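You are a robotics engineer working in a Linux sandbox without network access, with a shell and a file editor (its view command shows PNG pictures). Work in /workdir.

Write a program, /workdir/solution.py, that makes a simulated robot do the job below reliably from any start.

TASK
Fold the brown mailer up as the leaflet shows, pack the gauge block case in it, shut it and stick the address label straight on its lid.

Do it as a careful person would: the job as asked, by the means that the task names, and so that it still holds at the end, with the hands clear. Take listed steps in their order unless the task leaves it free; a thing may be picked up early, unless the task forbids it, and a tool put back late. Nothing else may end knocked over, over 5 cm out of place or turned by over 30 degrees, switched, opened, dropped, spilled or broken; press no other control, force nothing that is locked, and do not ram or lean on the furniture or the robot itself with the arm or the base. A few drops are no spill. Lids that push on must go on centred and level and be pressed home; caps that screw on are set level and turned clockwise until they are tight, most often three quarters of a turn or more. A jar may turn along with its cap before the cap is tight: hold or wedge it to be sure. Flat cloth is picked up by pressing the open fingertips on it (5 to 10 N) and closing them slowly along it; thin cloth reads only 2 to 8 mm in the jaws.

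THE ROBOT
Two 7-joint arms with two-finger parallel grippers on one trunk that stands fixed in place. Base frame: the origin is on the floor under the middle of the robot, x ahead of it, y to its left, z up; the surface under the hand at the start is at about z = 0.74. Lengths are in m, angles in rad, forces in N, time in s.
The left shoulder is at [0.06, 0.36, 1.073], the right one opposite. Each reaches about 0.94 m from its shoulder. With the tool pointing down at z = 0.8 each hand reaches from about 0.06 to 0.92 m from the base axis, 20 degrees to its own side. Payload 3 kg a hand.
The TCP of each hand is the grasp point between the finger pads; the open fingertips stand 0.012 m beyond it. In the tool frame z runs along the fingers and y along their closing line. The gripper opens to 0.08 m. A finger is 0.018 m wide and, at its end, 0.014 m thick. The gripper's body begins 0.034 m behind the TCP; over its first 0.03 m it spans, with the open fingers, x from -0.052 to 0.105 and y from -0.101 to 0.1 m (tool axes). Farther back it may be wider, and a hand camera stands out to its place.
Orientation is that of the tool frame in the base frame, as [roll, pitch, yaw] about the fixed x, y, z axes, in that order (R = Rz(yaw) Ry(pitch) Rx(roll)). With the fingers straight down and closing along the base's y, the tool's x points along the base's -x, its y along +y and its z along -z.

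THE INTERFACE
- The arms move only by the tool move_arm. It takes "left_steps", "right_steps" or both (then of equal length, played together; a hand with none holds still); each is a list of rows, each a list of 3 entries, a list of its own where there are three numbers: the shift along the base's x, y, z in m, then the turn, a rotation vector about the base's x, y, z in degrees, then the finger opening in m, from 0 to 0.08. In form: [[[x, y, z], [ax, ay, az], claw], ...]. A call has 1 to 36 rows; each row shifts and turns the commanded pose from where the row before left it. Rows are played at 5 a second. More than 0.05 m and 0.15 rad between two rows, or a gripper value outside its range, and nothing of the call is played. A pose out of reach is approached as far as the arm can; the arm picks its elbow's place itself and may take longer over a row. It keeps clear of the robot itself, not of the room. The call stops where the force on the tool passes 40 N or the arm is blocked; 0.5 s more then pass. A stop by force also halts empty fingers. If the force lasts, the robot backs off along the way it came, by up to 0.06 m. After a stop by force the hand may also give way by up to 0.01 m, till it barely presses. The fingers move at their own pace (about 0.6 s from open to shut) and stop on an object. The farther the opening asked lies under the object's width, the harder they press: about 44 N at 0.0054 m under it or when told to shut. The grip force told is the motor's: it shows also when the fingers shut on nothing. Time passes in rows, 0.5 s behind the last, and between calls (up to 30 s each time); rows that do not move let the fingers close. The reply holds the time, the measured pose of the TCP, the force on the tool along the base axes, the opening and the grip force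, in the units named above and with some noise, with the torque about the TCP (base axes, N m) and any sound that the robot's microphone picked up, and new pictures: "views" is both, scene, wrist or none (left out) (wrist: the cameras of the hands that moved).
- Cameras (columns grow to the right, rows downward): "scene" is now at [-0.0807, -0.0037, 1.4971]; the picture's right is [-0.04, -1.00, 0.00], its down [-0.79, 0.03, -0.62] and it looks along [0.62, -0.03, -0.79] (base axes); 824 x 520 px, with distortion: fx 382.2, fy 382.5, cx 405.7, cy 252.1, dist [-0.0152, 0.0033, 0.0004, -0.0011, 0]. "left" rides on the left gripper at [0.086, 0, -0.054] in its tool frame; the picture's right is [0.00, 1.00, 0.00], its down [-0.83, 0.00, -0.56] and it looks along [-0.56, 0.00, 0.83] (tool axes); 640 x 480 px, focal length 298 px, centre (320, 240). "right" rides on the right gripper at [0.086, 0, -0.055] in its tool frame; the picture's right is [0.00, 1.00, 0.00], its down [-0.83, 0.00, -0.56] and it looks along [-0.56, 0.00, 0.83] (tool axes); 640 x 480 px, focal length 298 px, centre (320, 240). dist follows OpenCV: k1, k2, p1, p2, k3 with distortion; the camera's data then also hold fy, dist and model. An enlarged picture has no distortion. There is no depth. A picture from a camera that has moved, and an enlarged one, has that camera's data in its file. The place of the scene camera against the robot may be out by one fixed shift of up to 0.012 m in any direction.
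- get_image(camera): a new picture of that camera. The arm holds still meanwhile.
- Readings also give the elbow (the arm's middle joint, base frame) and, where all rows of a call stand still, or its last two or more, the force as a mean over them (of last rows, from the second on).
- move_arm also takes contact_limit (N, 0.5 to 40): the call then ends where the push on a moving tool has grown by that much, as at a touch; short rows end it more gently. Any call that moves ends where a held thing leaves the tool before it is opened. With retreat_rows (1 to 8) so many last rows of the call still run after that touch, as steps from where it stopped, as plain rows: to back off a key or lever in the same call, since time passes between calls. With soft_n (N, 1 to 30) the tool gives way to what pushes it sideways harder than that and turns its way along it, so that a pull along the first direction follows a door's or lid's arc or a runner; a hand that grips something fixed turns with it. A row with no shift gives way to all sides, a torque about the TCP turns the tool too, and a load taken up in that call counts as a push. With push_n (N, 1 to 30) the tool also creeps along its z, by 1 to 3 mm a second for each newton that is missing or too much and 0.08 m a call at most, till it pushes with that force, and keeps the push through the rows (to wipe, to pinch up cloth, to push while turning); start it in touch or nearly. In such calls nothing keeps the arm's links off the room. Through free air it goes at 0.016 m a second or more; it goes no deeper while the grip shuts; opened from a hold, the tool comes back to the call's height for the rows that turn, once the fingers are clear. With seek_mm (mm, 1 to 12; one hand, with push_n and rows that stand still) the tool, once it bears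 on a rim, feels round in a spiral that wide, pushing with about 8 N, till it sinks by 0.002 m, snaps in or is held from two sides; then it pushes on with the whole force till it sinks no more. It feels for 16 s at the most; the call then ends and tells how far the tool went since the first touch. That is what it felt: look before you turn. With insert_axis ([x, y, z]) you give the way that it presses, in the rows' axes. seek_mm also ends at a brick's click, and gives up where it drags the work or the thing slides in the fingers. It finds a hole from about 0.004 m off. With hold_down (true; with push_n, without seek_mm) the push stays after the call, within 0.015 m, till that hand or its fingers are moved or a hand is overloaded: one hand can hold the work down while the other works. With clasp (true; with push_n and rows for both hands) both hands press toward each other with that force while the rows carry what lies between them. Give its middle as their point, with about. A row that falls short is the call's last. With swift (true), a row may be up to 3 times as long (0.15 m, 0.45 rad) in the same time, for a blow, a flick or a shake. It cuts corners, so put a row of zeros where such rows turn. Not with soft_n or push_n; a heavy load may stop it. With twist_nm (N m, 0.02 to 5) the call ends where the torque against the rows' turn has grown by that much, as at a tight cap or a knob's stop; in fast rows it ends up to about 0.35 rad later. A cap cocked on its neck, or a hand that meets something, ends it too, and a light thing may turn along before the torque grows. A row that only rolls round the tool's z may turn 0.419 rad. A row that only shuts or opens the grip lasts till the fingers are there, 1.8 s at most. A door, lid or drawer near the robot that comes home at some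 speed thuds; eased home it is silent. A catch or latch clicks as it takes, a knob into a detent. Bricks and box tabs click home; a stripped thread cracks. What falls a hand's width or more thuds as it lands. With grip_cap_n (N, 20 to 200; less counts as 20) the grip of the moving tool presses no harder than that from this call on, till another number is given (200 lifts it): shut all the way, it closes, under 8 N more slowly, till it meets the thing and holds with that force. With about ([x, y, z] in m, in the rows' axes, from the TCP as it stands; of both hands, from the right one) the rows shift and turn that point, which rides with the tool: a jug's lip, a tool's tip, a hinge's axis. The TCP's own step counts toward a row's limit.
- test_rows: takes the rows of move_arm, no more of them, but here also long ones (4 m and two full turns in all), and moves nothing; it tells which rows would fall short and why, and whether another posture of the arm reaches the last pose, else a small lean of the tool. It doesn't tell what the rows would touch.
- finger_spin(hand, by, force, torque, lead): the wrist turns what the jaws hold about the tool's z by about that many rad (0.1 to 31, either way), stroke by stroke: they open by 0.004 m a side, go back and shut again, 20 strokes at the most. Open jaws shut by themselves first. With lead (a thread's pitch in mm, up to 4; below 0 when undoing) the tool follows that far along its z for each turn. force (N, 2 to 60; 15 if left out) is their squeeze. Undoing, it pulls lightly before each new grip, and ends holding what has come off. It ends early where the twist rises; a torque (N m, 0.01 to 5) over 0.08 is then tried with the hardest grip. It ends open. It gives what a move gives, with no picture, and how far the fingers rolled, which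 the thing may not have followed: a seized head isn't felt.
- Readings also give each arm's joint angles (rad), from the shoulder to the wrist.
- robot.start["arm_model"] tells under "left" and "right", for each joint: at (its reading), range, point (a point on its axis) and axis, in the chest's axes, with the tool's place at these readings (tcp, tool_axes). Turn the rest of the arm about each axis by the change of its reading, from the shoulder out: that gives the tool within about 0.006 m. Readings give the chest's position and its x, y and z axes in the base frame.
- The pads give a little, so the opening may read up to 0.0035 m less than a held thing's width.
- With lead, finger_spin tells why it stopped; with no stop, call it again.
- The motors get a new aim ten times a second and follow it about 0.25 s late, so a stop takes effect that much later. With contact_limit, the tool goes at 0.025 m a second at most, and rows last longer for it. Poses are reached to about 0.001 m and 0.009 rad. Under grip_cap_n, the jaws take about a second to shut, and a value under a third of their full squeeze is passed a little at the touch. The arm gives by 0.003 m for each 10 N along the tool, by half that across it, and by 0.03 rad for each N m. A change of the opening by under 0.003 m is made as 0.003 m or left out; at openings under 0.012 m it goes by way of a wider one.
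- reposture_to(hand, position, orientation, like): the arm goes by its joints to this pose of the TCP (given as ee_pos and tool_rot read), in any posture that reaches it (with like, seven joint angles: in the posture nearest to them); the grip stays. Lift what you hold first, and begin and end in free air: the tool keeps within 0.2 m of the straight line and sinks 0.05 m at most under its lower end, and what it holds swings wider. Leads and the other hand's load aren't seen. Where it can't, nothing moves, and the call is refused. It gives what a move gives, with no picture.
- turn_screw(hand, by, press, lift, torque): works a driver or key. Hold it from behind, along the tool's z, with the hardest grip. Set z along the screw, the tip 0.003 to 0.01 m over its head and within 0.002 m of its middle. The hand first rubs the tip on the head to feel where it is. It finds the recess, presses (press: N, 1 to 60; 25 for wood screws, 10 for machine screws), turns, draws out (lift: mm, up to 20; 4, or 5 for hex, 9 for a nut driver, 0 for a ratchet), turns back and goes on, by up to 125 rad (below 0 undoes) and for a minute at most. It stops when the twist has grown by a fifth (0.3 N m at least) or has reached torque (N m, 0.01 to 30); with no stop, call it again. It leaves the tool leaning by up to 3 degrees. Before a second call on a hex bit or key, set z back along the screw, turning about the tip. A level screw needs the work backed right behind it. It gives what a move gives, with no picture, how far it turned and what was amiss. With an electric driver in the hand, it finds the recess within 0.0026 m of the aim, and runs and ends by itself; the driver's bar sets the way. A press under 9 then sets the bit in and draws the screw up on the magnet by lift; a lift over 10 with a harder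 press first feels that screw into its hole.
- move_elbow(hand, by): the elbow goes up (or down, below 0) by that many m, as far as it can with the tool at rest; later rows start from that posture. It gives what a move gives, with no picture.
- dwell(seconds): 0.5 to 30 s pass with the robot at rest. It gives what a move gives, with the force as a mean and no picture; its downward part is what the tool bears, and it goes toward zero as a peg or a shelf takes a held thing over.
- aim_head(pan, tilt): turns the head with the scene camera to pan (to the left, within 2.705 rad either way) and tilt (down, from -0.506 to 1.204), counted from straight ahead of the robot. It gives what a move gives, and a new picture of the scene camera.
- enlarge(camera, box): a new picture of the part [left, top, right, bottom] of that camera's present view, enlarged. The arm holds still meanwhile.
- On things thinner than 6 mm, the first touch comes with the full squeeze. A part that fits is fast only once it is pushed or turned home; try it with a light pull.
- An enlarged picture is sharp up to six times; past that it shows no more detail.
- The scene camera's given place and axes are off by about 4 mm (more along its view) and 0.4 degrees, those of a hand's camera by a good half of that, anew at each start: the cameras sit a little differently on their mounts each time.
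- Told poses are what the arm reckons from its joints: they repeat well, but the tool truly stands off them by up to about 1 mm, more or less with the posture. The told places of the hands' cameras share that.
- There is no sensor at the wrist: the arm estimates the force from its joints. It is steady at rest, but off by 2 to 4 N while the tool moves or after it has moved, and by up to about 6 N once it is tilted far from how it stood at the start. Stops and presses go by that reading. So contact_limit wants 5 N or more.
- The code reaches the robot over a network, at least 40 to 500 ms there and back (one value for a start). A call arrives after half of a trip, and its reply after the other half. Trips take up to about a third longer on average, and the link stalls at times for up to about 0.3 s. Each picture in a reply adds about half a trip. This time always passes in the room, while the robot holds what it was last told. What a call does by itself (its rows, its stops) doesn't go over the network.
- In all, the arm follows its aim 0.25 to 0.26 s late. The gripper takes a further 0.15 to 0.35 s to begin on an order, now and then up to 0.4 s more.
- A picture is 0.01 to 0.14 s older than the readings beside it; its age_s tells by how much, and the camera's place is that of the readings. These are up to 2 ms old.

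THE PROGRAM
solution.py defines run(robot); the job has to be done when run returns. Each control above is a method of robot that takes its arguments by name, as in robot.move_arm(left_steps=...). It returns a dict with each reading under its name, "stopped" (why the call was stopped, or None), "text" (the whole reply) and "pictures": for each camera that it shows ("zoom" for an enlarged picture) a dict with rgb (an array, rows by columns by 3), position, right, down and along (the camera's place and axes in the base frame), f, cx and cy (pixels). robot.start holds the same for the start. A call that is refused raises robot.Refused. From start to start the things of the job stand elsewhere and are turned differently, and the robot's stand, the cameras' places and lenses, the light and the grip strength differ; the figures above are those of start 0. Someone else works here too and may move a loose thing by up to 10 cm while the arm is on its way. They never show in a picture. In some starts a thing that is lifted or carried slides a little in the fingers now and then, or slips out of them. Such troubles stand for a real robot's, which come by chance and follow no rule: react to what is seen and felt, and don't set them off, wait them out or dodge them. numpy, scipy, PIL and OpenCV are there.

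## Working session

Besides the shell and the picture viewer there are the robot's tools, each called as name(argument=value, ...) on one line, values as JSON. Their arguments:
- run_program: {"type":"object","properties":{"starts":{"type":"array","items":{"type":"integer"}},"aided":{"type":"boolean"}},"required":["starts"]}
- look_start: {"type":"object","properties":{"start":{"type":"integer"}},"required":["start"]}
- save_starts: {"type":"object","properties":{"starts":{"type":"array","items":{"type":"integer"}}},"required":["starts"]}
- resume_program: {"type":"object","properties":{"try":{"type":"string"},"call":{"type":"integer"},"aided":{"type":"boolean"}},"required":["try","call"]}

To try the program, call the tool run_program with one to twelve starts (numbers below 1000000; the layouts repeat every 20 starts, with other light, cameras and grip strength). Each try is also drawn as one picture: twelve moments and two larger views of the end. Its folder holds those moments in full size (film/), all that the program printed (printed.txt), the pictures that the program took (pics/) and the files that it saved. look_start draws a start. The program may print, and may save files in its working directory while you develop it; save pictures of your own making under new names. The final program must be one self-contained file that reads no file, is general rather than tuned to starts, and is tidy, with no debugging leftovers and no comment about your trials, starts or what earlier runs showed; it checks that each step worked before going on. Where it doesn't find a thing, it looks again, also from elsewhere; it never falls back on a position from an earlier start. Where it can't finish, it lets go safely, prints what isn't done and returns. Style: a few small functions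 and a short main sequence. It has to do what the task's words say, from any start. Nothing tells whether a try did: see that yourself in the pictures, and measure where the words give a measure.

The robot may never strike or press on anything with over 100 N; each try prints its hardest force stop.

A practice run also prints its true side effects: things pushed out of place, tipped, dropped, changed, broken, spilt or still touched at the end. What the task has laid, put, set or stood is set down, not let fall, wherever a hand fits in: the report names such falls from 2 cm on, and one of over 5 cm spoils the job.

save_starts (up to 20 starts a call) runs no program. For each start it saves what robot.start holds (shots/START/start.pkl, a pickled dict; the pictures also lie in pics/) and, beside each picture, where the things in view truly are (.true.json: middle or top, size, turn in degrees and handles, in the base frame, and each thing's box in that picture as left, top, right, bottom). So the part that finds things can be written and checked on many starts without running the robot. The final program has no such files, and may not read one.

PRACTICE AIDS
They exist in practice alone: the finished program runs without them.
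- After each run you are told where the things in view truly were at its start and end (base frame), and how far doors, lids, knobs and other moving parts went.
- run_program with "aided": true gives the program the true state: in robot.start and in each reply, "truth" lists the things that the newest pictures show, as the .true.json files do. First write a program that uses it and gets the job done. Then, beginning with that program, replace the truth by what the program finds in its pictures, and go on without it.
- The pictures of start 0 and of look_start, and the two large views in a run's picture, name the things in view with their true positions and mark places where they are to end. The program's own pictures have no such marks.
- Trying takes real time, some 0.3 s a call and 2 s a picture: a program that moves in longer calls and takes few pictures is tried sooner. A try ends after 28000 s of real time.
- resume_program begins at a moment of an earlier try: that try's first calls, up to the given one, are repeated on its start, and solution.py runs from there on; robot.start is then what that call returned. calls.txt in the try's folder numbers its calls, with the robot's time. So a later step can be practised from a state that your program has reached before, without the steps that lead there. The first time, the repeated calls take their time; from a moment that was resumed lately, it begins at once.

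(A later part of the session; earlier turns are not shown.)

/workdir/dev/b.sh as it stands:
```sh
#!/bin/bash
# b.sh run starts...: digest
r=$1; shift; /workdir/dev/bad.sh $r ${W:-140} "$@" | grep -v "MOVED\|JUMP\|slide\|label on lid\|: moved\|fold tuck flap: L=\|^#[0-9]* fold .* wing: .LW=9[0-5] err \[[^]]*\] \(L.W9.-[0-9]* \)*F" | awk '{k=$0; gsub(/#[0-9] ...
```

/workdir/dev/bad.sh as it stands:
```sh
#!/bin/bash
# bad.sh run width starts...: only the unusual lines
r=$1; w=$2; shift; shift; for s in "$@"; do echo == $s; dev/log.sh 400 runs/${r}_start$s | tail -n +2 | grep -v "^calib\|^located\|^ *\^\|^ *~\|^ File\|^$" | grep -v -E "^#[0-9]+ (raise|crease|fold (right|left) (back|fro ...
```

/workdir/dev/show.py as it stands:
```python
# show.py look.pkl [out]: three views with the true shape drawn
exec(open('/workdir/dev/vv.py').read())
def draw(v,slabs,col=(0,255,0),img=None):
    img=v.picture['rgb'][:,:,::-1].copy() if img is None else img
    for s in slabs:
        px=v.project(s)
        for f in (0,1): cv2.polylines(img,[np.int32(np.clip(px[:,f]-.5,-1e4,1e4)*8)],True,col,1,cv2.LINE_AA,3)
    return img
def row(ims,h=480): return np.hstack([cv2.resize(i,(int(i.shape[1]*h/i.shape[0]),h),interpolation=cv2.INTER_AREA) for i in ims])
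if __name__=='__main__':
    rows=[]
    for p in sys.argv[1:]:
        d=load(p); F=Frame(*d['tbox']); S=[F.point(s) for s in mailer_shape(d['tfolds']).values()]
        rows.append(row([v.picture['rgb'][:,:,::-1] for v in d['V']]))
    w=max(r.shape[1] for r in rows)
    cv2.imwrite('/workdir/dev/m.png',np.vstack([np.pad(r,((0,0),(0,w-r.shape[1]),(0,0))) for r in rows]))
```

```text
truly, parts that move: brown mailer right inner wall turns from 90 (shut) to 0 (open) degrees: 0 at the start, 0 to 110.5 on the way, 96 at the end; brown mailer right wall top turns from 90 (shut) to 0 (open) degrees: 0 at the start, 0 to 84.2 on the way, 83.1 at the end; brown mailer right back ear turns from 90 (shut) to 0 (open) degrees: 0 at the start, -29.3 to 150.7 on the way, 89.4 at the end; brown mailer right outer wall turns from 90 (shut) to 0 (open) degrees: -0 at the start, -0.1 to 90.4 on the way, 89.5 at the end; brown mailer right lid wing turns from 90 (shut) to 0 (open) degrees: 0 at the start, 0 to 155.9 on the way, 91.7 at the end; brown mailer right front ear turns from 90 (shut) to 0 (open) degrees: -0 at the start, -43.4 to 152.9 on the way, 89.4 at the end; brown mailer back wall turns from 90 (shut) to 0 (open) degrees: -0 at the start, -0 to 148.7 on the way, 91.2 at the end; brown mailer front wall turns from 90 (shut) to 0 (open) degrees: 0 at the start, 0 to 150.5 on the way, 89.3 at the end

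start 137: the program ran to its end; ended at 1612 s after 836 calls; force stops 0; side effects: none; picture: runs/095_start137/film.png
truly, at the start (base frame, m): brown mailer middle [0.42, -0.059, 0.741], turned -81.0 degrees; gauge block case middle [0.6, -0.234, 0.752], turned 111.0 degrees; brown mailer inside top [0.424, -0.058, 0.743], turned -81.0 degrees; address label middle [0.492, 0.256, 0.815], turned -119.0 degrees; label feeder middle [0.53, 0.236, 0.777], turned -119.0 degrees; triangle plug gauge middle [0.536, -0.407, 0.786], turned -90.0 degrees; large round plug gauge middle [0.592, -0.407, 0.786], turned -90.0 degrees; brown mailer left lid wing middle [0.557, 0.058, 0.741], turned to 0.0 degrees (shut 90.0, open 0.0); small round plug gauge middle [0.48, -0.407, 0.786], turned -90.0 degrees; brown mailer right back ear middle [0.511, -0.154, 0.741], turned to 0.0 degrees (shut 90.0, open 0.0); brown mailer right lid wing middle [0.586, -0.129, 0.741], turned to 0.0 degrees (shut 90.0, open 0.0); brown mailer left back ear middle [0.478, 0.059, 0.741], turned to 0.0 degrees (shut 90.0, open 0.0); brown mailer right inner wall middle [0.445, -0.225, 0.741], turned to 0.0 degrees (shut 90.0, open 0.0); brown mailer right wall top middle [0.441, -0.198, 0.741], turned to 0.0 degrees (shut 90.0, open 0.0); brown mailer right outer wall middle [0.437, -0.171, 0.741], turned to -0.0 degrees (shut 90.0, open 0.0); brown mailer left inner wall middle [0.394, 0.107, 0.741], turned to 0.0 degrees (shut 90.0, open 0.0)
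truly, at the end (base frame, m): brown mailer middle [0.361, 0.059, 0.741], turned -66.0 degrees; gauge block case middle [0.54, -0.156, 0.766], turned 95.0 degrees; brown mailer inside top [0.365, 0.06, 0.743], turned -66.0 degrees; address label middle [0.492, 0.256, 0.815], turned -119.0 degrees; square plug gauge middle [0.424, -0.407, 0.786], turned -90.0 degrees; small round plug gauge middle [0.48, -0.407, 0.786], turned -90.0 degrees; triangle plug gauge middle [0.536, -0.407, 0.786], turned -90.0 degrees; valve block middle [0.498, -0.562, 0.753], turned -90.0 degrees; gauge holder middle [0.508, -0.407, 0.748], turned -90.0 degrees; large round plug gauge middle [0.592, -0.407, 0.786], turned -90.0 degrees; label feeder middle [0.53, 0.236, 0.777], turned -119.0 degrees; brown mailer left lid wing middle [0.362, 0.143, 0.843], turned to 90.3 degrees (shut 90.0, open 0.0); brown mailer tuck flap middle [0.409, 0.08, 0.913], turned to 0.7 degrees (shut 90.0, open 0.0); brown mailer left wall top middle [0.326, 0.137, 0.791], turned to 86.4 degrees (shut 90.0, open 0.0); brown mailer left outer wall middle [0.325, 0.14, 0.766], turned to 89.4 degrees (shut 90.0, open 0.0); brown mailer lid middle [0.409, 0.08, 0.841], turned to 0.1 degrees (shut 90.0, open 0.0)
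truly, parts that move: brown mailer left lid wing turns from 90 (shut) to 0 (open) degrees: 0 at the start, 0 to 153.1 on the way, 90.3 at the end; brown mailer right back ear turns from 90 (shut) to 0 (open) degrees: 0 at the start, -27.8 to 151.3 on the way, 89.4 at the end; brown mailer right lid wing turns from 90 (shut) to 0 (open) degrees: 0 at the start, 0 to 158.2 on the way, 93.4 at the end; brown mailer left back ear turns from 90 (shut) to 0 (open) degrees: 0 at the start, -27.8 to 149.6 on the way, 89.4 at the end; brown mailer right inner wall turns from 90 (shut) to 0 (open) degrees: 0 at the start, 0 to 108.6 on the way, 98 at the end; brown mailer right wall top turns from 90 (shut) to 0 (open) degrees: 0 at the start, 0 to 81.5 on the way, 81.1 at the end; brown mailer right outer wall turns from 90 (shut) to 0 (open) degrees: -0 at the start, -0.1 to 90.1 on the way, 89.5 at the end; brown mailer left inner wall turns from 90 (shut) to 0 (open) degrees: 0 at the start, 0 to 130.4 on the way, 92.7 at the end

start 120: the program ran to its end; ended at 1656 s after 883 calls; force stops 1, the hardest at 40 N; side effects: none; picture: runs/095_start120/film.png
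truly, at the start (base frame, m): brown mailer middle [0.465, -0.039, 0.741], turned -104.0 degrees; gauge block case middle [0.558, -0.265, 0.752], turned -106.0 degrees; brown mailer inside top [0.469, -0.04, 0.743], turned -104.0 degrees; address label middle [0.559, 0.198, 0.815], turned -59.0 degrees; label feeder middle [0.596, 0.221, 0.777], turned -59.0 degrees; small round plug gauge middle [0.48, -0.407, 0.786], turned -90.0 degrees; triangle plug gauge middle [0.536, -0.407, 0.786], turned -90.0 degrees; brown mailer left inner wall middle [0.506, 0.124, 0.741], turned to 0.0 degrees (shut 90.0, open 0.0); square plug gauge middle [0.424, -0.407, 0.786], turned -90.0 degrees; large round plug gauge middle [0.592, -0.407, 0.786], turned -90.0 degrees; brown mailer left wall top middle [0.499, 0.097, 0.741], turned to 0.0 degrees (shut 90.0, open 0.0); mailer leaflet middle [0.836, 0.059, 0.873], turned -94.0 degrees; brown mailer left back ear middle [0.564, 0.046, 0.741], turned to 0.0 degrees (shut 90.0, open 0.0); gauge holder middle [0.508, -0.407, 0.748], turned -90.0 degrees; brown mailer right inner wall middle [0.424, -0.202, 0.741], turned to 0.0 degrees (shut 90.0, open 0.0); brown mailer left outer wall middle [0.492, 0.07, 0.741], turned to -0.0 degrees (shut 90.0, open 0.0)
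truly, at the end (base frame, m): brown mailer middle [0.428, -0.026, 0.741], turned -66.0 degrees; address label middle [0.432, -0.044, 0.79], turned -66.0 degrees; square plug gauge middle [0.424, -0.407, 0.786], turned -90.0 degrees; small round plug gauge middle [0.48, -0.407, 0.786], turned -90.0 degrees; triangle plug gauge middle [0.536, -0.407, 0.786], turned -90.0 degrees; valve block middle [0.498, -0.562, 0.753], turned -90.0 degrees; gauge holder middle [0.508, -0.407, 0.748], turned -90.0 degrees; large round plug gauge middle [0.592, -0.407, 0.786], turned -90.0 degrees; label feeder middle [0.595, 0.22, 0.777], turned -59.0 degrees
truly, parts that move: brown mailer left inner wall turns from 90 (shut) to 0 (open) degrees: 0 at the start, 0 to 132 on the way, 101.1 at the end; brown mailer left wall top turns from 90 (shut) to 0 (open) degrees: 0 at the start, -0.6 to 81.4 on the way, 77.9 at the end; brown mailer left back ear turns from 90 (shut) to 0 (open) degrees: 0 at the start, -28.5 to 149.8 on the way, 89.4 at the end; brown mailer right inner wall turns from 90 (shut) to 0 (open) degrees: 0 at the start, 0 to 129.8 on the way, 92.9 at the end; brown mailer left outer wall turns from 90 (shut) to 0 (open) degrees: -0 at the start, -0.1 to 90.6 on the way, 89.6 at the end; brown mailer right back ear turns from 90 (shut) to 0 (open) degrees: 0 at the start, -28.5 to 151 on the way, 89.4 at the end; brown mailer right wall top turns from 90 (shut) to 0 (open) degrees: 0 at the start, 0 to 88.3 on the way, 86.3 at the end; brown mailer right lid wing turns from 90 (shut) to 0 (open) degrees: 0 at the start, 0 to 157.5 on the way, 92.7 at the end
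```

```bash
cd /workdir; W=150 dev/b.sh 095 131 134 138 135 136 139 124 125 127 128 120 | grep -v "held thing left\| table left\|click, click" | head -90
```

```text
== 131
#552 roll left wall: LOW=89 LWT=88 LIW=91 err [-0.7 -0.8 -0.2] F 25
#604 roll right wall: ROW=89 RWT=86 RIW=93 err [-0.8 -0.8 -0.1] F 23
#772 shut lid: L=91 TF=88 err [-0.8 -0.4 0.3] F 11
 label left [-2.1 -0.5 39.6] -76.00 -76 52 w 0.40
 lay [ 2 113] b1 [ 1 84] b1 [ 7 66] b1 [-1 60] b1 [-4 50] b1 [-4 50] b1
END addre [19.7 -3.5 50 ] 0.00 3 gauge [ 2.2 9.7 15 ] -4.00 0 L=91 TF=88 FW=89 BW=91
#830 press label down: L=92 err [ 0.1 -1 0.4] LLW93-9 F 14
END addre [19.9 -2.6 50 ] 0.00 3 gauge [ 3.2 9.5 15 ] -4.00 0 L=92 TF=88 FW=89 BW=91
== 134
 ease fold right front ear left 0.04 13
 ease fold left back ear left -0.00 13
 ease roll left wall left 0.04 11
#404 roll left wall: LOW=89 LWT=82 LIW=97 err [-0.5 0.3 0.2] F 27
 ease roll right wall left 0.20 10
#474 roll right wall: ROW=90 RWT=82 RIW=97 err [-1.1 0.3 0.2] F 8
#663 shut lid: L=92 TF=88 err [-0.8 0.3 0 ] F 8
 label left [-3.4 -2.7 41.8] -79.00 -79 51 w 0.30
 lay [ 2 111] b1 [ 2 83] b1 [ 6 65] b1 [-2 61] b1 [-2 50] b1 [-3 50] b2
END addre [20.9 -2.7 50 ] 0.00 3 gauge [-0.4 9.2 15 ] -7.00 0 L=92 TF=88 FW=89 BW=91
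#721 press label down: L=92 err [-0.7 0.5 0.1] F 10
END addre [21 -1.7 50 ] 0.00 3 gauge [ 0.6 9 15 ] -7.00 0 L=92 TF=88 FW=89 BW=91
== 138
#84 >> stopped in row 18 (right hand): force at 40 N
PRINT raise the front wall: stopped in row 18 (right hand): the force on the tool passed its limit at 40 N
 at raise_front:1059 prepare:909 make_room:1415 [465 23 177] [148.9 54 13.8] [-3.2 1.4 -0.2] [-210.7 140.4 12.7] [ 1.7 -4.3 1.1]
 confirm raise front wall 0.65
 table right -2.00 [ 0 -0.4 2.6]
#577 roll left wall: LOW=89 LWT=82 LIW=97 err [ 0.2 -1.2 -0.5] F 26
#633 >> stopped in row 3 (right hand): force at 40 N
#654 roll right wall: ROW=89 RWT=88 RIW=91 err [ 0.3 -0.5 -0.7] F 30
 drag 0.56 True
#816 shut lid: L=91 TF=88 err [ 0.1 -2.4 -0.7] TF88-13 F 12
 label left [-0.8 -2.2 42.5] -90.00 270 52 w 0.40
 lay [ 3 111] b-0 [ 3 82] b-0 [ 7 65] b-0 [-3 50] b-0 [-3 50] b-0 [-3 50] b1
END addre [23 -3 50] 0.00 3 gauge [ 1 11 15] -6.00 0 L=91 TF=88 FW=89 BW=91
#874 press label down: L=92 err [ 0.6 -1.1 -0.2] TF88-11 F 13
END addre [22 -3 50] 0.00 3 gauge [ 1 11 15] -6.00 0 L=92 TF=88 FW=89 BW=91
== 135
#455 roll left wall: LOW=90 LWT=80 LIW=99 err [ 0.8 -1 0.1] F 29
#507 roll right wall: ROW=89 RWT=87 RIW=92 err [ 1 -1.5 0.2] F 24
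#706 shut lid: L=91 TF=88 err [ 1.1 0.1 -0.4] TF88-9 F 15
 label left [ 0.4 -3 38 ] -86.00 -86 52 w 0.30
 lay [ -0 114] b-1 [-0 85] b-1 [ 5 66] b-1 [-2 63] b-1 [-1 61] b-1 [-6 50] b-1
END addre [19.8 -4 50 ] 0.00 3 gauge [-3.3 13.2 15 ] -6.00 0 L=92 TF=88 FW=89 BW=91
#764 press label down: L=92 err [ 0.9 -0.1 0.2] TF88-10 F 13
END addre [19.8 -5 50 ] 0.00 3 gauge [-3.4 12.2 15 ] -6.00 0 L=92 TF=88 FW=89 BW=91
== 136
#515 roll left wall: LOW=89 LWT=86 LIW=93 err [ 0.4 -0.4 -0.2] F 27
#569 roll right wall: ROW=89 RWT=87 RIW=92 err [-0.1 -0.7 -0.4] F 24
#597 fold right wing: RLW=89 err [ 0.8 -0.8 -0.2] F 9
#737 shut lid: L=91 TF=88 err [-0.3 0.2 -0.5] F 11
 label left [-1.5 -1.4 41.4] -78.00 -77 52 w 0.40
 lay [ 1 112] b0 [ 0 83] b0 [ 6 65] b0 [-3 50] b0 [-3 50] b0 [-3 50] b2
END addre [19.8 -3.2 50 ] 0.00 3 gauge [-3.4 7.9 15 ] -4.00 0 L=91 TF=88 FW=89 BW=91
#795 press label down: L=92 err [-0.3 -0.1 0.1] LLW94-8 F 10
END addre [19.8 -3.2 50 ] 0.00 3 gauge [-2.5 7.7 15 ] -4.00 0 L=92 TF=88 FW=89 BW=91
== 139
#435 roll left wall: LOW=90 LWT=81 LIW=98 err [-0.7 -0.7 -0 ] F 27
#510 roll right wall: ROW=90 RWT=81 RIW=98 err [-1.3 -0.6 0.1] F 23
#538 fold right wing: RLW=89 err [-1.1 -0.8 -0 ] F 7
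#608 >> stopped in row 3 (right hand): force at 40 N
PRINT pack the case: stopped in row 3 (right hand): the force on the tool passed its limit at 40 N (the re
 at pack_case:1531 take_case:1515 free_case:1930 free_case:1489 FW=90 BW=90 LBE=89 LFE=89 LOW=90 LWT=80 LIW=99 LLW=92 RBE=89 RFE=89 ROW=90 RWT=80 RIW=
 drag 0.25 True
#732 shut lid: L=91 TF=88 err [-1.6 0.5 0.2] F 10
 label left [-2.2 -1.6 41.4] -72.00 -72 52 w 0.30
 lay [ 1 111] b1 [ 2 83] b1 [ 6 64] b1 [-2 59] b1 [-1 58] b1 [-4 50] b1
END addre [21 -3.3 50 ] 0.00 3 gauge [ 1 10.1 15 ] -5.00 0 L=91 TF=88 FW=89 BW=91
#790 press label down: L=92 err [-1.4 -0.2 -0.1] F 11
END addre [21 -3.3 50 ] 0.00 3 gauge [ 1 10.1 15 ] -5.00 0 L=92 TF=88 FW=89 BW=91
== 124
#426 roll left wall: LOW=90 LWT=82 LIW=97 err [0.1 1.1 0.2] F 23
#478 roll right wall: ROW=89 RWT=87 RIW=92 err [ 0.2 1.3 -0 ] F 26
#646 shut lid: L=91 TF=88 err [0.5 1.4 0.2] F 8
 label left [-2.9 -1.9 41.5] -70.00 -70 51 w 0.40
 lay [ 3 112] b-1 [ 3 83] b-1 [ 7 65] b-1 [ 2 66] b-1 [ 2 63] b-1 [-2 50] b-1
END addre [21.2 0.1 50 ] 1.00 3 gauge [-4 13 15] -4.00 0 L=92 TF=88 FW=89 BW=91
#704 press label down: L=92 err [0.3 1.6 0.1] LLW93+8 F 13
END addre [21.5 1.1 50 ] 1.00 3 gauge [-3 12.7 15 ] -4.00 0 L=92 TF=88 FW=89 BW=91
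== 125
 table right -2.00 [0 1.5 0.2]
#428 roll left wall: LOW=89 LWT=86 LIW=93 err [-0.6 0.5 -0.2] F 23
#499 roll right wall: ROW=89 RWT=86 RIW=93 err [-0.3 0.2 -0.2] F 25
PRINT pack the case: the case has slid in the fingers
 at pack_case:1540 FW=90 BW=90 LBE=89 LFE=89 LOW=89 LWT=85 LIW=94 LLW=92 RBE=89 RFE=89 ROW=89 RWT=86 RIW=93 RLW=91 [484 -74 -90] [-553.8 -86.9 299.9] 
#685 shut lid: L=91 TF=88 err [-0.8 -0.1 0 ] TF88-12 F 8
 label left [-2.1 -2 40.5] -90.00 -89 52 w 0.40
 lay [ 1 112] b1 [ 2 83] b1 [ 6 65] b1 [-1 60] b-0 [-1 59] b-0 [-5 50] b1
END addre [20 -5 50] -1.00 3 gauge [ 4 10 15] -6.00 0 L=91 TF=88 FW=89 BW=91
```

```bash
cd /workdir; grep -v "click" runs/095_start137/log.txt | tail -48 | cut -c1-230
```

```text
located address label [ 492.6  258.8 -118.2] err [0.6 2.8 0.8]
@132.2 raise front wall: FW=44 err [-0.3  0.6  0.2] F 28
@187.0 crease front wall: FW=88 LFE=-20 RFE=-20 err [0.4 0.2 0.1] F 20
@254.7 raise back wall: BW=18 err [0.4 0.8 0.3] F 22
@367.4 crease back wall: BW=87 LBE=-12 RBE=-12 err [-0.1  0.7 -0.4] F 22
@467.5 fold right back ear: RBE=89 err [-0.4  0.3 -0.3] F 22
@576.7 fold right front ear: RFE=90 err [0.7 0.7 0.2] F 18
@678.1 fold left back ear: LBE=87 err [ 1.  -0.  -0.1] F 20
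@740.3 fold left front ear: LFE=89 err [ 0.6  0.4 -0.2] F 22
@837.1 >> stopped in row 18 (left hand): the held thing left the tool
@866.1 >> stopped in row 5 (left hand): the held thing left the tool
@907.0 roll left wall: LOW=89 LWT=87 LIW=92 err [0.5 0.6 0.1] F 29
@1006.8 >> stopped in row 18 (right hand): the held thing left the tool
@1015.6 >> stopped in row 4 (right hand): the held thing left the tool
@1050.2 roll right wall: ROW=90 RWT=81 RIW=98 err [0.2 0.7 0.5] F 17
@1107.8 fold right wing: RLW=94 err [0.3 0.5 0.4] F 5
@1166.8 fold left wing: LLW=90 err [ 0.   0.5 -0.4] F 8
@1210.2 pack case: moved err [0.1 0.9 0.3] F 3
located gauge block case [ 602.  -234.9  -69.4] err [ 2.  -0.9 -0.4]
PRINT Trying to pack the case: the gauge block case seems to have been moved
   at pack_case:1531 take_case:1521 recognise:1918 FW=90 BW=90 LBE=89 LFE=89 LOW=89 LWT=86 LIW=93 LLW=90 RBE=89 RFE=89 ROW=90 RWT=81 RIW=98 RLW=93 [460.  10. -80.] [-472.1   24.5  299.5] [ 0.9 -1.  -1.3] [325.4 105.9  80.4] [-0.2 
@1255.3 pack case: moved err [0.2 0.9 0.3] F 3
   followed [ 602.  -234.9  -69.4] -> [ 614.9 -185.4  -67.7] err [ 1.9 -0.4  0.3]
located gauge block case [ 615.  -185.5  112.3] err [ 2.  -0.5  0.3]
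   drag 0.25 True
located gauge block case [ 614.7 -183.9  -80.6] err [2.7 0.1 0.4]
   drag 0.28 True
located gauge block case [ 616.4 -182.6   70.9] err [ 2.4 -0.6 -0.1]
   slide 0.00 true [ 0.4  0.2 -4.1] 5
@1352.7 >> heard: thud
@1352.7 >> stopped in row 5 (right hand): the held thing left the tool
PRINT Trying to pack the case: stopped in row 5 (right hand): the held thing left the tool; the commanded pose is no
   at pack_case:1538 FW=90 BW=90 LBE=89 LFE=89 LOW=89 LWT=86 LIW=93 LLW=90 RBE=89 RFE=89 ROW=90 RWT=81 RIW=98 RLW=93 [460.  10. -80.] [-472.2   24.5  299.8] [ 0.9 -0.7 -0.6] [198.9  45.5 251.3] [ 1.  -1.1  0.7]
@1377.4 pack case: moved err [0.2 0.9 0.3] F 11
located gauge block case [ 539.8 -158.9  -84.4] err [-13.2  -2.9   0.6]
PRINT Trying to pack the case: the gauge block case seems to have been moved
   at pack_case:1531 take_case:1521 recognise:1918 FW=90 BW=90 LBE=89 LFE=89 LOW=89 LWT=86 LIW=93 LLW=90 RBE=89 RFE=89 ROW=90 RWT=81 RIW=98 RLW=93 [460.  10. -80.] [-472.    24.8  300.1] [ 0.2  0.3 -2.2] [241.5  42.7  80. ] [ 1.5 
@1423.0 pack case: moved err [0.2 0.8 0.4] F 3
@1467.5 pack case: moved err [-0.5  1.  -0.1] F 4
located gauge block case [ 539.7 -157.7  -84.4] err [-13.3  -1.7   0.6]
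PRINT Trying to pack the case: the case is not between the fingers
   at FW=90 BW=90 LBE=89 LFE=89 LOW=89 LWT=86 LIW=93 LLW=90 RBE=89 RFE=89 ROW=90 RWT=81 RIW=98 RLW=93 [361.  59. -66.] [-368.2  205.8  300. ] [-0.1  0.  -1.4] [309.2  63.5  24.7] [ 0.2 -0.2  3.6]
@1521.4 pack case: moved err [-0.5  1.1 -0.1] F 4
PRINT Trying to pack the case: the gauge block case is not to be seen
   at pack_case:1531 take_case:1513 FW=90 BW=90 LBE=89 LFE=89 LOW=89 LWT=86 LIW=93 LLW=90 RBE=89 RFE=89 ROW=90 RWT=81 RIW=98 RLW=93 [361.  59. -66.] [-368.2  206.1  300.2] [ 0.3 -1.4 -2.1] [461.3  79.7 299.7] [ 1.2 -1.1  1. ]
@1594.7 pack case: moved err [-0.5  0.9 -0.1] F 4
GAVE UP pack the case every try to pack the case failed
END addre [-126.7  199.8   75. ] -53.00 0 gauge [269.2  76.1  26. ] -19.00 90 L=0 TF=1 FW=90 BW=90
```

```bash
cd /workdir; W=150 dev/b.sh 095 127 128 120 | grep -v "held thing left\| table left\|click, click\|roll \|label left" | head -50; grep -h "PRINT\|slide\|followed\|drag\|  at " runs/095_start125/log.txt runs/095_start139/log.txt runs/095_start138/log.txt | cut -c1-260; cat runs/095_start137/printed.txt
```

```text
== 127
 ease None left 0.12 1
#643 shut lid: L=91 TF=88 err [0.4 0.5 0.1] F 9
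 lay [ 2 113] b-0 [ 3 83] b-0 [ 7 65] b-1 [13 51] b-1 [13 50] b-1 [14 50] b0
END addre [20.6 13.9 50 ] -1.00 3 gauge [ 1.9 6.7 15 ] -6.00 0 L=91 TF=88 FW=89 BW=91
 confirm press label down 0.68
#701 press label down: L=92 err [0.6 0.1 0.2] F 9
END addre [20.6 13.9 50 ] -1.00 3 gauge [ 1.9 6.7 15 ] -6.00 0 L=92 TF=88 FW=89 BW=91
== 128
 ease fold right front ear left 0.22 1
#294 >> right hand out of reach, : row 1 (row 1: joint 6, 7 at its end (1 is at the shoulder); short by 0.026 m and 0.0 rad)
#296 >> right hand out of reach, : row 1 (row 1: joint 6, 7 at its end (1 is at the shoulder); short by 0.02 m and 0.0 rad)
#298 >> right hand out of reach, : row 1 (row 1: joint 6, 7 at its end (1 is at the shoulder); short by 0.018 m and 0.0 rad)
#302 >> right hand out of reach, : row 1 (row 1: joint 6, 7 at its end (1 is at the shoulder); short by 0.022 m and 0.017 rad)
#304 >> right hand out of reach, : row 1 (row 1: joint 6, 7 at its end (1 is at the shoulder); short by 0.021 m and 0.017 rad)
#306 >> right hand out of reach, : row 1 (row 1: joint 6, 7 at its end (1 is at the shoulder); short by 0.02 m and 0.0 rad)
#720 shut lid: L=91 TF=88 err [ 0.5 0.3 -0.4] F 9
 lay [ 2 112] b-1 [ 2 83] b-1 [ 8 65] b-1 [-1 50] b-2 [-1 50] b-2 [-1 50] b-1
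END addre [19.6 -1.5 50 ] 0.00 3 gauge [ 2.3 9.8 15 ] -5.00 0 L=91 TF=88 FW=89 BW=91
#778 press label down: L=92 err [-0.1 0.5 -0.5] LLW89+9 F 13
END addre [20.5 -1.8 50 ] 0.00 3 gauge [ 3.3 9.5 15 ] -5.00 0 L=92 TF=88 FW=89 BW=91
== 120
 confirm raise front wall 0.61
#623 >> stopped in row 7 (right hand): force at 40 N
PRINT pack the case: stopped in row 7 (right hand): the force on the tool passed its limit at 40 N (the re
 at pack_case:1531 take_case:1515 free_case:1930 free_case:1489 FW=90 BW=90 LBE=89 LFE=89 LOW=90 LWT=80 LIW=99 LLW=91 RBE=89 RFE=89 ROW=89 RWT=87 RIW=
 followed [ 558.8 -267.9 74.4] -> [ 560.4 -266.7 65.6] err [ 0.4 -2.7 -0.4]
 drag 0.50 False
#661 >> heard: thud
 at pack_case:1538 FW=90 BW=90 LBE=89 LFE=89 LOW=90 LWT=80 LIW=99 LLW=91 RBE=89 RFE=89 ROW=89 RWT=87 RIW=92 RLW=93 [410 -22 -69] [-474.4 167.7 300.5] 
 followed [ 560.4 -266.6 -114.5] -> [ 503.6 -262.5 -150 ] err [-0.4 -2.5 1 ]
#813 shut lid: L=91 TF=88 err [-0.7 -0.8 -0.1] F 9
 label right [ 0.3 1.4 40.1] -65.00 -65 52 w 0.20
 lay [ 1 113] b1 [ 0 84] b1 [ 5 65] b1 [-5 50] b1 [-4 50] b1 [-4 50] b1
END addre [18.1 -3.7 50 ] 0.00 3 gauge [-2.2 9.7 15 ] -6.00 0 L=91 TF=88 FW=89 BW=91
#871 press label down: L=92 err [-0.1 -0.3 0.3] F 12
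END addre [18.1 -3.7 50 ] 0.00 3 gauge [-2.2 9.7 15 ] -6.00 0 L=92 TF=88 FW=89 BW=91
   slide 0.00 true [-0.  -0.8 -0.4] 1
   slide None true [  2.7  -0.6 -11.3] 49
PRINT Trying to pack the case: the case has slid in the fingers
   at pack_case:1540 FW=90 BW=90 LBE=89 LFE=89 LOW=89 LWT=85 LIW=94 LLW=92 RBE=89 RFE=89 ROW=89 RWT=86 RIW=93 RLW=91 [484. -74. -90.] [-553.8  -86.9  299.9] [ 0.4  1.3 -1.9] [263.5  55.2  25.2] [-1.5  1.4  1.8]
   slide 0.00 true [ 0.3  0.3 -3.2] 5
   slide 0.00 true [ 0.1 -0.1 -2.7] 41
PRINT Trying to pack the case: stopped in row 3 (right hand): the force on the tool passed its limit at 40 N (the re
   at pack_case:1531 take_case:1515 free_case:1930 free_case:1489 FW=90 BW=90 LBE=89 LFE=89 LOW=90 LWT=80 LIW=99 LLW=92 RBE=89 RFE=89 ROW=90 RWT=80 RIW=99 RLW=89 [501.  27. -73.] [-462.4   35.7  300.2] [ 0.   1.4 -0.1] [274.2  68.4  36.1] [-0.8 -1.   0.3]
   drag 0.25 True
   slide 0.00 true [-2.1  0.1 -0.8] 1
   slide 0.00 true [-1.1  0.4 -0.8] 39
PRINT Trying to raise the front wall: stopped in row 18 (right hand): the force on the tool passed its limit at 40 N
   at raise_front:1059 prepare:909 make_room:1415  [465.  23. 177.] [148.9  54.   13.8] [-3.2  1.4 -0.2] [-210.7  140.4   12.7] [ 1.7 -4.3  1.1]
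   drag 0.56 True
   slide 0.00 true [-1.2 -0.1 -1.3] 2
   slide 0.00 true [-0.7  0.1 -1.4] 40
```

View /workdir/runs/095_start137/film.png

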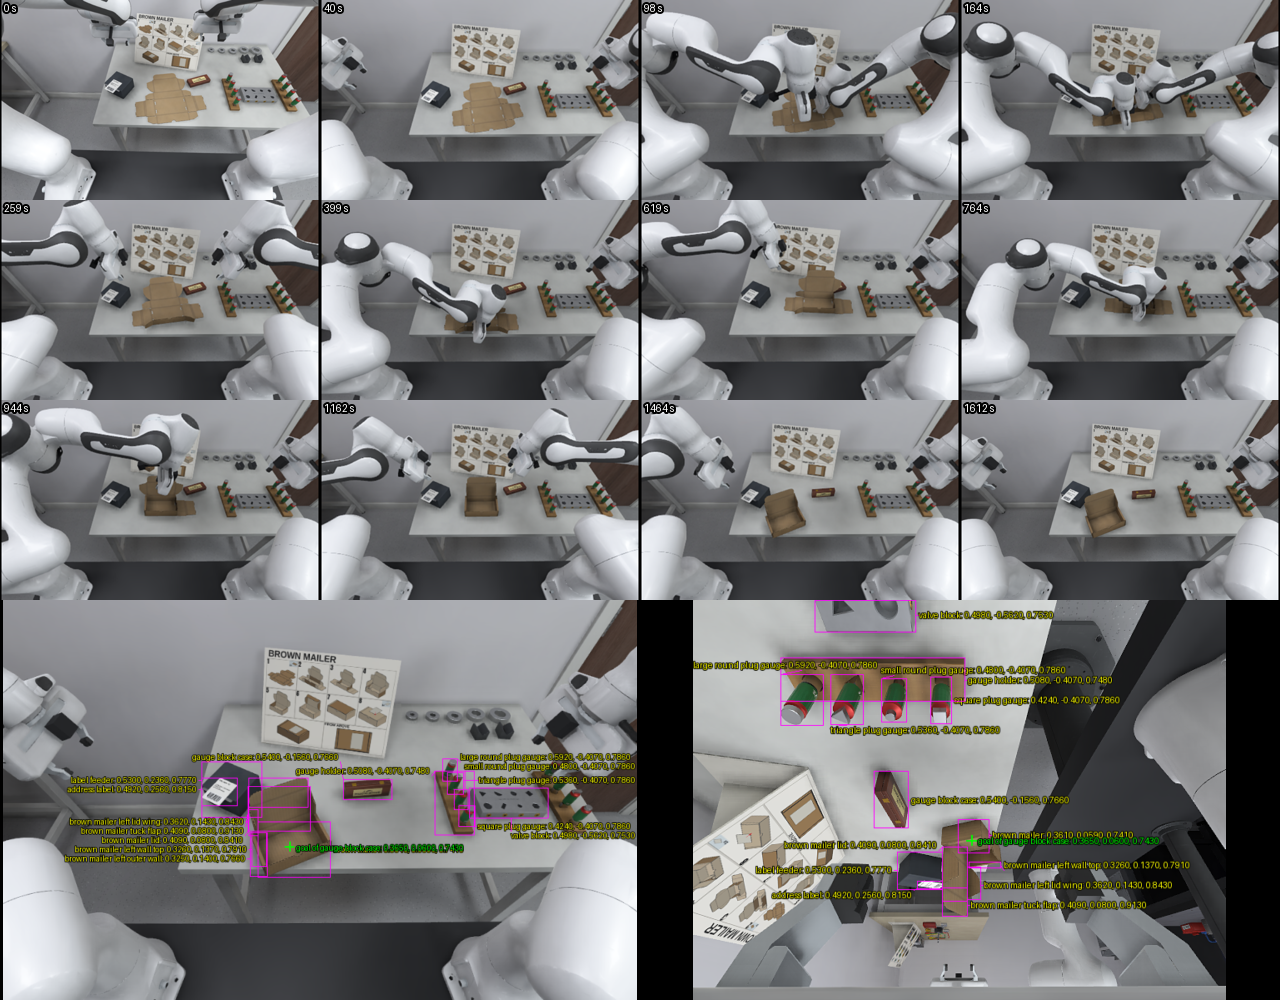

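```bash
cd /workdir; for d in runs/08[3-9]_* runs/09[015]_*; do [ -f $d/log.txt ] || continue; s=$(grep -h "   slide\|thud" $d/log.txt | sed 's/   slide //; s/true//; s/ \+/ /g' | tr '\n' '|'); [ -n "$s" ] && echo "${d#runs/} $s"; done | cut -c1-210; grep -n -B3 -A6 "thud" runs/095_start120/log.txt | cut -c1-200
```

```text
083_start1 [-6.6 3.1 -1. ] [0.3 0.3 0.7] 1|[-6.3 2.7 -1.1] [1.2 0.3 0.4] 1|
083_start25 [-5.9 1.9 -4.4] [ 2.7 0. -2.5] 4|[-2.8 2.5 -5.7] [ 1.9 -0.7 -2.8] 5|
083_start29 None [ 7.3 0.2 -1.4] 2|
083_start36 [-2. 1.7 0.2] [-2.1 -0.4 0.5] 0|[-4.6 0. 0.5] [-2.1 -0.2 -0.2] 0|
083_start4 None [-0.5 -1.3 -2.1] 4|
085_start40 -4.06 [-0.6 0.2 -0.5] 1|-5.88 [-1.1 0.2 -0.6] 39|
085_start42 1.26 [ 3. -0.4 0.3] 0|@1616.0 >> heard: thud|0.14 [ 2.1 -0.7 0.2] 0|@1687.2 >> heard: thud|-0.07 [ 2.7 -0.2 1.2] 0|1.42 [ 3.5 -0.6 -0.4] 0|
085_start43 -9.69 [-3.7 0.3 -0.1] 0|-7.58 [-1.6 -0.6 0.6] 38|
085_start51 @544.9 >> heard: thud|
085_start59 @677.3 >> heard: thud|
088_start61 -1.05 [-1.3 0.2 -3. ] 4|-7.09 [-3.1 1.3 -3.7] 40|
088_start62 -0.63 [1.9 0.5 0.1] 0|-1.02 [ 2. -0.3 0.9] 38|
088_start69 1.46 [-1. -0.6 -1.3] 1|-3.22 [-0.6 -0.3 -0.8] 38|
088_start71 -0.59 [-0.8 0.5 -0.5] 1|-5.88 [-1.7 0.7 0.1] 39|
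088_start72 0.28 [ 3.4 -0.3 -3.1] 5|2.48 [ 4.6 -0.3 -9.4] 46|-2.18 [-0.4 -0.1 -0.3] 1|-3.07 [-1. -0.4 -0.7] 39|
088_start73 -1.59 [-1.5 0.3 -0.3] 2|-4.59 [-1.2 0. -1.1] 38|
088_start74 -6.79 [-0.9 -1.1 -2.3] 4|-6.14 [ 0.3 0.1 -2.6] 40|
088_start75 -1.10 [ 1.8 -0. 0.5] 1|0.92 [ 2.4 -0. 0.1] 39|
088_start76 -9.05 [-1.4 -0.4 -0.9] 1|-1.43 [-1.1 0.1 -1.2] 39|
088_start79 -0.38 [-0.8 -0.3 -0.1] 0|-1.42 [-0.5 -0.5 -0.6] 38|
089_start61 @1339.8 >> heard: thud|
090_start80 -1.49 [ 3. -0.1 -7.3] 10|
090_start84 -7.15 [-1.4 -0.5 0.2] 1|-4.17 [-0.3 -0.8 0.3] 38|
090_start85 -1.59 [ 0.2 -0.1 0.3] 0|-3.57 [-0.6 0.5 -1. ] 38|
090_start86 -5.95 [-2.2 0.6 -0.7] 0|-5.63 [-1.6 0.3 -0.6] 38|
090_start87 -3.56 [-1. 0.5 -0.1] 1|-3.32 [-1.2 0.1 0.6] 39|
090_start88 -1.40 [-0.5 -1.9 -1. ] 2|-8.68 [-1.4 1.8 -2.1] 40|
090_start90 -4.47 [-1.1 -0.3 0.8] 0|-6.73 [-0.7 0.9 1.1] 38|
090_start91 -4.29 [-1.1 0.1 -2.8] 6|-7.03 [-0.6 -0.3 -3.6] 41|
090_start97 -4.72 [-0.3 0.1 -0.5] 2|-3.18 [-0.5 2.1 -0.9] 39|
090_start98 -3.36 [-0.8 0. -4. ] 6|-2.80 [ 1.4 -0.4 -8.9] 45|-2.27 [ 0.5 -0.2 -2. ] 2|-2.69 [ 1.8 -0.7 -2.5] 40|
091_start100 -3.38 [ 0.9 0.4 -1.5] 3|0.00 [-0.2 -0.7 -2.4] 40|
091_start101 0.00 [-1.3 -0.5 -1.2] 0|0.00 [-1.9 -0.3 -1.1] 38|
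091_start102 0.00 [3.6 0.7 0.4] 0|0.00 [ 3. -0.5 1.1] 39|
091_start103 0.00 [ 2.2 -0.1 0.4] 0|0.00 [ 2.4 1.4 -0.2] 39|
091_start106 0.00 [-1.5 -0. -1.1] 2|-1.65 [-2.8 0.8 -0.5] 39|
091_start109 0.00 [ 0.7 0. -2.1] 3|0.00 [ 1.3 -0. -5.1] 43|
091_start110 0.00 [-0.8 -0.2 -5.1] 6|0.00 [-1.5 -0.2 -5. ] 42|
091_start111 0.00 [ 1.3 0.3 -4.4] 7|0.00 [ 1.6 0.3 -4.9] 42|@1843.6 >> heard: thud|
091_start112 0.00 [ 1.6 0.9 -3.4] 6|0.00 [ 2.2 0.8 -4.4] 41|
091_start113 0.00 [-2. 0.2 0.4] 0|0.00 [-0.8 0. 0.7] 39|
091_start114 0.00 [-2.9 -0.9 -2.3] 3|0.00 [-2.3 -0.2 0.1] 39|
091_start118 0.00 [-0.9 0.4 -0.2] 0|0.00 [-0.3 0.2 0.8] 39|
095_start120 0.00 [2.5 0.5 0.3] 0|@1260.9 >> heard: thud|0.00 [ 1. 1.6 -1.7] 3|0.00 [ 1.1 0.5 -1.8] 40|
095_start124 0.00 [-0.3 -0. 0.8] 0|0.00 [0.4 0.2 1.2] 38|
095_start125 0.00 [-0. -0.8 -0.4] 1|None [ 2.7 -0.6 -11.3] 49|0.00 [ 0.3 0.3 -3.2] 5|0.00 [ 0.1 -0.1 -2.7] 41|
095_start127 0.00 [ 0.8 -0.8 -0.8] 0|0.00 [ 0.8 0.4 -0.6] 39|
095_start128 0.00 [ 0.6 -0.7 -1.7] 3|0.00 [ 1.2 0.2 -1.4] 40|
095_start131 0.00 [ 0.5 0. -2.9] 5|0.00 [ 0.6 -0. -3.1] 41|
095_start134 0.00 [ 0.4 -0.2 -2.5] 4|0.00 [ 0.4 0.2 -2.2] 40|
095_start135 0.00 [ 3. -0.2 -3.1] 5|0.07 [ 3.5 0.3 -3. ] 41|
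095_start136 0.00 [-0.6 -0.6 -2.1] 3|0.00 [-0.8 -0.3 -1.9] 40|
095_start137 0.00 [ 0.4 0.2 -4.1] 5|@1352.7 >> heard: thud|
095_start138 0.00 [-1.2 -0.1 -1.3] 2|0.00 [-0.7 0.1 -1.4] 40|
095_start139 0.00 [-2.1 0.1 -0.8] 1|0.00 [-1.1 0.4 -0.8] 39|
28-located gauge block case [ 560.4 -266.6 -114.5] err [ 0.4 -2.6 -0.5]
29-   drag 0.50 False
30-   slide 0.00 true [2.5 0.5 0.3] 0
31:@1260.9 >> heard: thud
32-@1260.9 >> stopped in row 7 (right hand): the held thing left the tool
33-PRINT Trying to pack the case: stopped in row 7 (right hand): the held thing left the tool; the commanded pose is no
34-   at pack_case:1538 FW=90 BW=90 LBE=89 LFE=89 LOW=90 LWT=80 LIW=99 LLW=91 RBE=89 RFE=89 ROW=89 RWT=87 RIW=92 RLW=93 [410. -22. -69.] [-474.4  167.7  300.5] [ 0.1 -1.8  0.7] [254.8  28.  139.9] [ 1
35-@1284.7 pack case: moved err [-0.1 -1.4 -0.4] F 4
36-   followed [ 560.4 -266.6 -114.5] -> [ 503.6 -262.5 -150. ] err [-0.4 -2.5  1. ]
37-@1321.9 pack case: moved err [-0.1 -1.1  0.1] F 5
```

```bash
cd /workdir; cat dev/v8.py; cat dev/state.py; grep -n "135[0-9]\.\|134[0-9]\." runs/095_start137/calls.txt | cut -c1-160 | tail -8; ls runs/095_start137/*.pkl | tail -32 | tr '\n' ' ' | sed 's/runs.095_start137.//g'
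```

```text
exec(open('/workdir/dev/show.py').read().split("if __name__")[0])
def looks(pat,tag):
    for f in sorted(glob.glob(pat+'/look*.pkl')):
        if pickle.load(open(f,'rb'))['tag']==tag: yield f,load(f)
def hp(d,h): p,r,w=d['hands'][h]; return Pose(p,Rotation.from_rotvec(r),w)
def sheet(rows,scale=1):
    w=max(r.shape[1] for r in rows); im=np.vstack([np.pad(r,((0,0),(0,w-r.shape[1]),(0,0))) for r in rows]); cv2.imwrite('/workdir/dev/m.png',cv2.resize(im,None,fx=scale,fy=scale,interpolation=cv2.INTER_AREA))
if __name__=='__main__':
    ims=[]
    for s in (29,4,25,1):
        f,d=next(looks(f'runs/083_start{s}','slide')); v=d['V'][0]; pose=hp(d,'right')
        P=pose.p+(pose.R*CASE_GRIP.R.inv()).apply((PLATE-[0,0,12]).reshape(-1,3)-CASE_GRIP.p).reshape(-1,2,3)
        ims.append(np.vstack([draw(v,[P])[240:,190:450],np.uint8(255*np.dstack([v.hidden,v.plate,v.maroon]))[240:,190:450]]))
    a=next(looks('runs/083_start29','label near'))[1]['V']; b=next(looks('runs/083_start29','label held'))[1]['V']
    sheet([np.hstack(ims),row([v.picture['rgb'][:,:,::-1] for v in (a[0],b[1],b[2])],260)])
import sys,glob,pickle,base64
a=sys.argv[1].split(':'); d=glob.glob(f'/workdir/runs/{int(a[0]):03d}_'+('start'+a[1] if a[1:] else '*'))[0]
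t=[float(l.split()[1]) for l in open(d+'/calls.txt') if l.split()[0]==sys.argv[2]][0]
f=max((float(x.split('state_')[1][:-4]),x) for x in glob.glob(d+'/**/state_*.pkl',recursive=True) if float(x.split('state_')[1][:-4])<=t+.2)[1]
s=pickle.load(open(f,'rb')); s['arm_model']=pickle.load(open('/workdir/shots/0/start.pkl','rb'))['arm_model']
print(f'STATES[{t}]=',repr(sys.argv[1]),',',base64.b64encode(pickle.dumps(s)))
666:666 1346.0 s move_arm
667:667 1350.1 s move_arm
668:668 1350.6 s get_image
669:669 1352.7 s move_arm
670:670 1354.1 s dwell
671:671 1355.5 s move_arm
672:672 1357.4 s move_arm
673:673 1359.3 s move_arm
look47.pkl look48.pkl look49.pkl look50.pkl look51.pkl look52.pkl look53.pkl state_1050.2.pkl state_1107.8.pkl state_1166.8.pkl state_1210.2.pkl state_1255.3.pkl state_132.2.pkl state_1377.4.pkl state_1423.0.pkl state_1467.5.pkl state_1521.4.pkl state_1594.7.pkl state_187.0.pkl state_254.7.pkl state_297.9.pkl state_367.4.pkl state_411.0.pkl state_467.5.pkl state_513.7.pkl state_576.7.pkl state_622.0.pkl state_678.1.pkl state_740.3.pkl state_782.4.pkl state_907.0.pkl state_952.3.pkl 
```

```bash
cd /workdir; sed -n '1489p' solution.py; grep -n -B6 -A4 "passed its limit" runs/095_start139/log.txt runs/095_start120/log.txt runs/095_start138/log.txt | cut -d/ -f3- | cut -c1-420 | grep -v "click\|roll\|wing\|ear:"; grep -n " 1377\.\| 1255\." runs/095_start137/calls.txt; grep -n "shut lid" runs/095_start127/log.txt
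```

```text
        hand.go(*[pose.moved(z=hand.here.p[2] - pose.p[2]) for pose in best[1:]], step=5)
log.txt-19-@1043.5 pack case: moved err [-1.1  0.3 -0.1] F 2
log.txt-20-located gauge block case [ 643.6 -217.9  -71.4] err [ 0.6 -1.9 -0.4]
log.txt-21-@1070.9 >> stopped in row 3 (right hand): force at 40 N 
log.txt:22:PRINT Trying to pack the case: stopped in row 3 (right hand): the force on the tool passed its limit at 40 N (the re
log.txt-23-   at pack_case:1531 take_case:1515 free_case:1930 free_case:1489 FW=90 BW=90 LBE=89 LFE=89 LOW=90 LWT=80 LIW=99 LLW=92 RBE=89 RFE=89 ROW=90 RWT=80 RIW=99 RLW=89 [501.  27. -73.] [-462.4   35.7  300.2] [ 0.   1.4 -0.1] [274.2  68.4  36.1] [-0.8 -1.   0.3]
log.txt-24-@1097.4 pack case: moved err [-1.   0.2 -0.1] F 11
log.txt-25-located gauge block case [ 644.  -217.2  -71.2] err [ 1.  -1.2 -0.2]
log.txt-26-   drag 0.25 True
--
log.txt-21-@1118.9 pack case: moved err [-0.2 -1.3 -0.4] F 4
log.txt-22-located gauge block case [ 558.8 -267.9   74.4] err [ 0.8 -2.9  0.4]
log.txt-23-@1177.0 >> stopped in row 7 (right hand): force at 40 N 
log.txt:24:PRINT Trying to pack the case: stopped in row 7 (right hand): the force on the tool passed its limit at 40 N (the re
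log.txt-25-   at pack_case:1531 take_case:1515 free_case:1930 free_case:1489 FW=90 BW=90 LBE=89 LFE=89 LOW=90 LWT=80 LIW=99 LLW=91 RBE=89 RFE=89 ROW=89 RWT=87 RIW=92 RLW=93 [410. -22. -69.] [-474.6  167.9  299.8] [0.9 0.4 0.3] [281.4  54.9  35.9] [ 0.8  0.1 -0.6]
log.txt-26-@1201.0 pack case: moved err [-0.2 -1.4 -0.4] F 11
log.txt-27-   followed [ 558.8 -267.9   74.4] -> [ 560.4 -266.7   65.6] err [ 0.4 -2.7 -0.4]
log.txt-28-located gauge block case [ 560.4 -266.6 -114.5] err [ 0.4 -2.6 -0.5]
--
log.txt-1-calibrated [2.99, 2.2, 0.12, 0.04, 0.2, 0.4] [-2.2, -0.16, -3.44, -0.28, 0.12, -0.12] [-0.85, 0.15, -5.33, 0.0, 0.11, -0.14] box err [ 0.4 -0.9 -0.2]
log.txt-2-located gauge block case [ 591.5 -268.6 -172.6] err [ 1.5 -2.6 -0.6]
log.txt-3-located address label [541.  257.2 -79. ] err [ 0.   0.2 -0. ]
log.txt-4-@170.8 >> stopped in row 18 (right hand): force at 40 N 
log.txt:5:PRINT Trying to raise the front wall: stopped in row 18 (right hand): the force on the tool passed its limit at 40 N
log.txt-6-   at raise_front:1059 prepare:909 make_room:1415  [465.  23. 177.] [148.9  54.   13.8] [-3.2  1.4 -0.2] [-210.7  140.4   12.7] [ 1.7 -4.3  1.1]
log.txt-7-@211.9 raise front wall: FW=0 err [-0.3 -0.3  0.2] F 15
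log.txt-8-   confirm raise front wall 0.65
log.txt-9-   table left -2.00 [-0.4  0.2  1.1]
614:614 1255.3 s reposture_to
615:615 1255.8 s enlarge
685:685 1377.4 s reposture_to
686:686 1377.7 s enlarge
28:@1231.2 shut lid: L=91 TF=88 err [0.4 0.5 0.1] F 9
```

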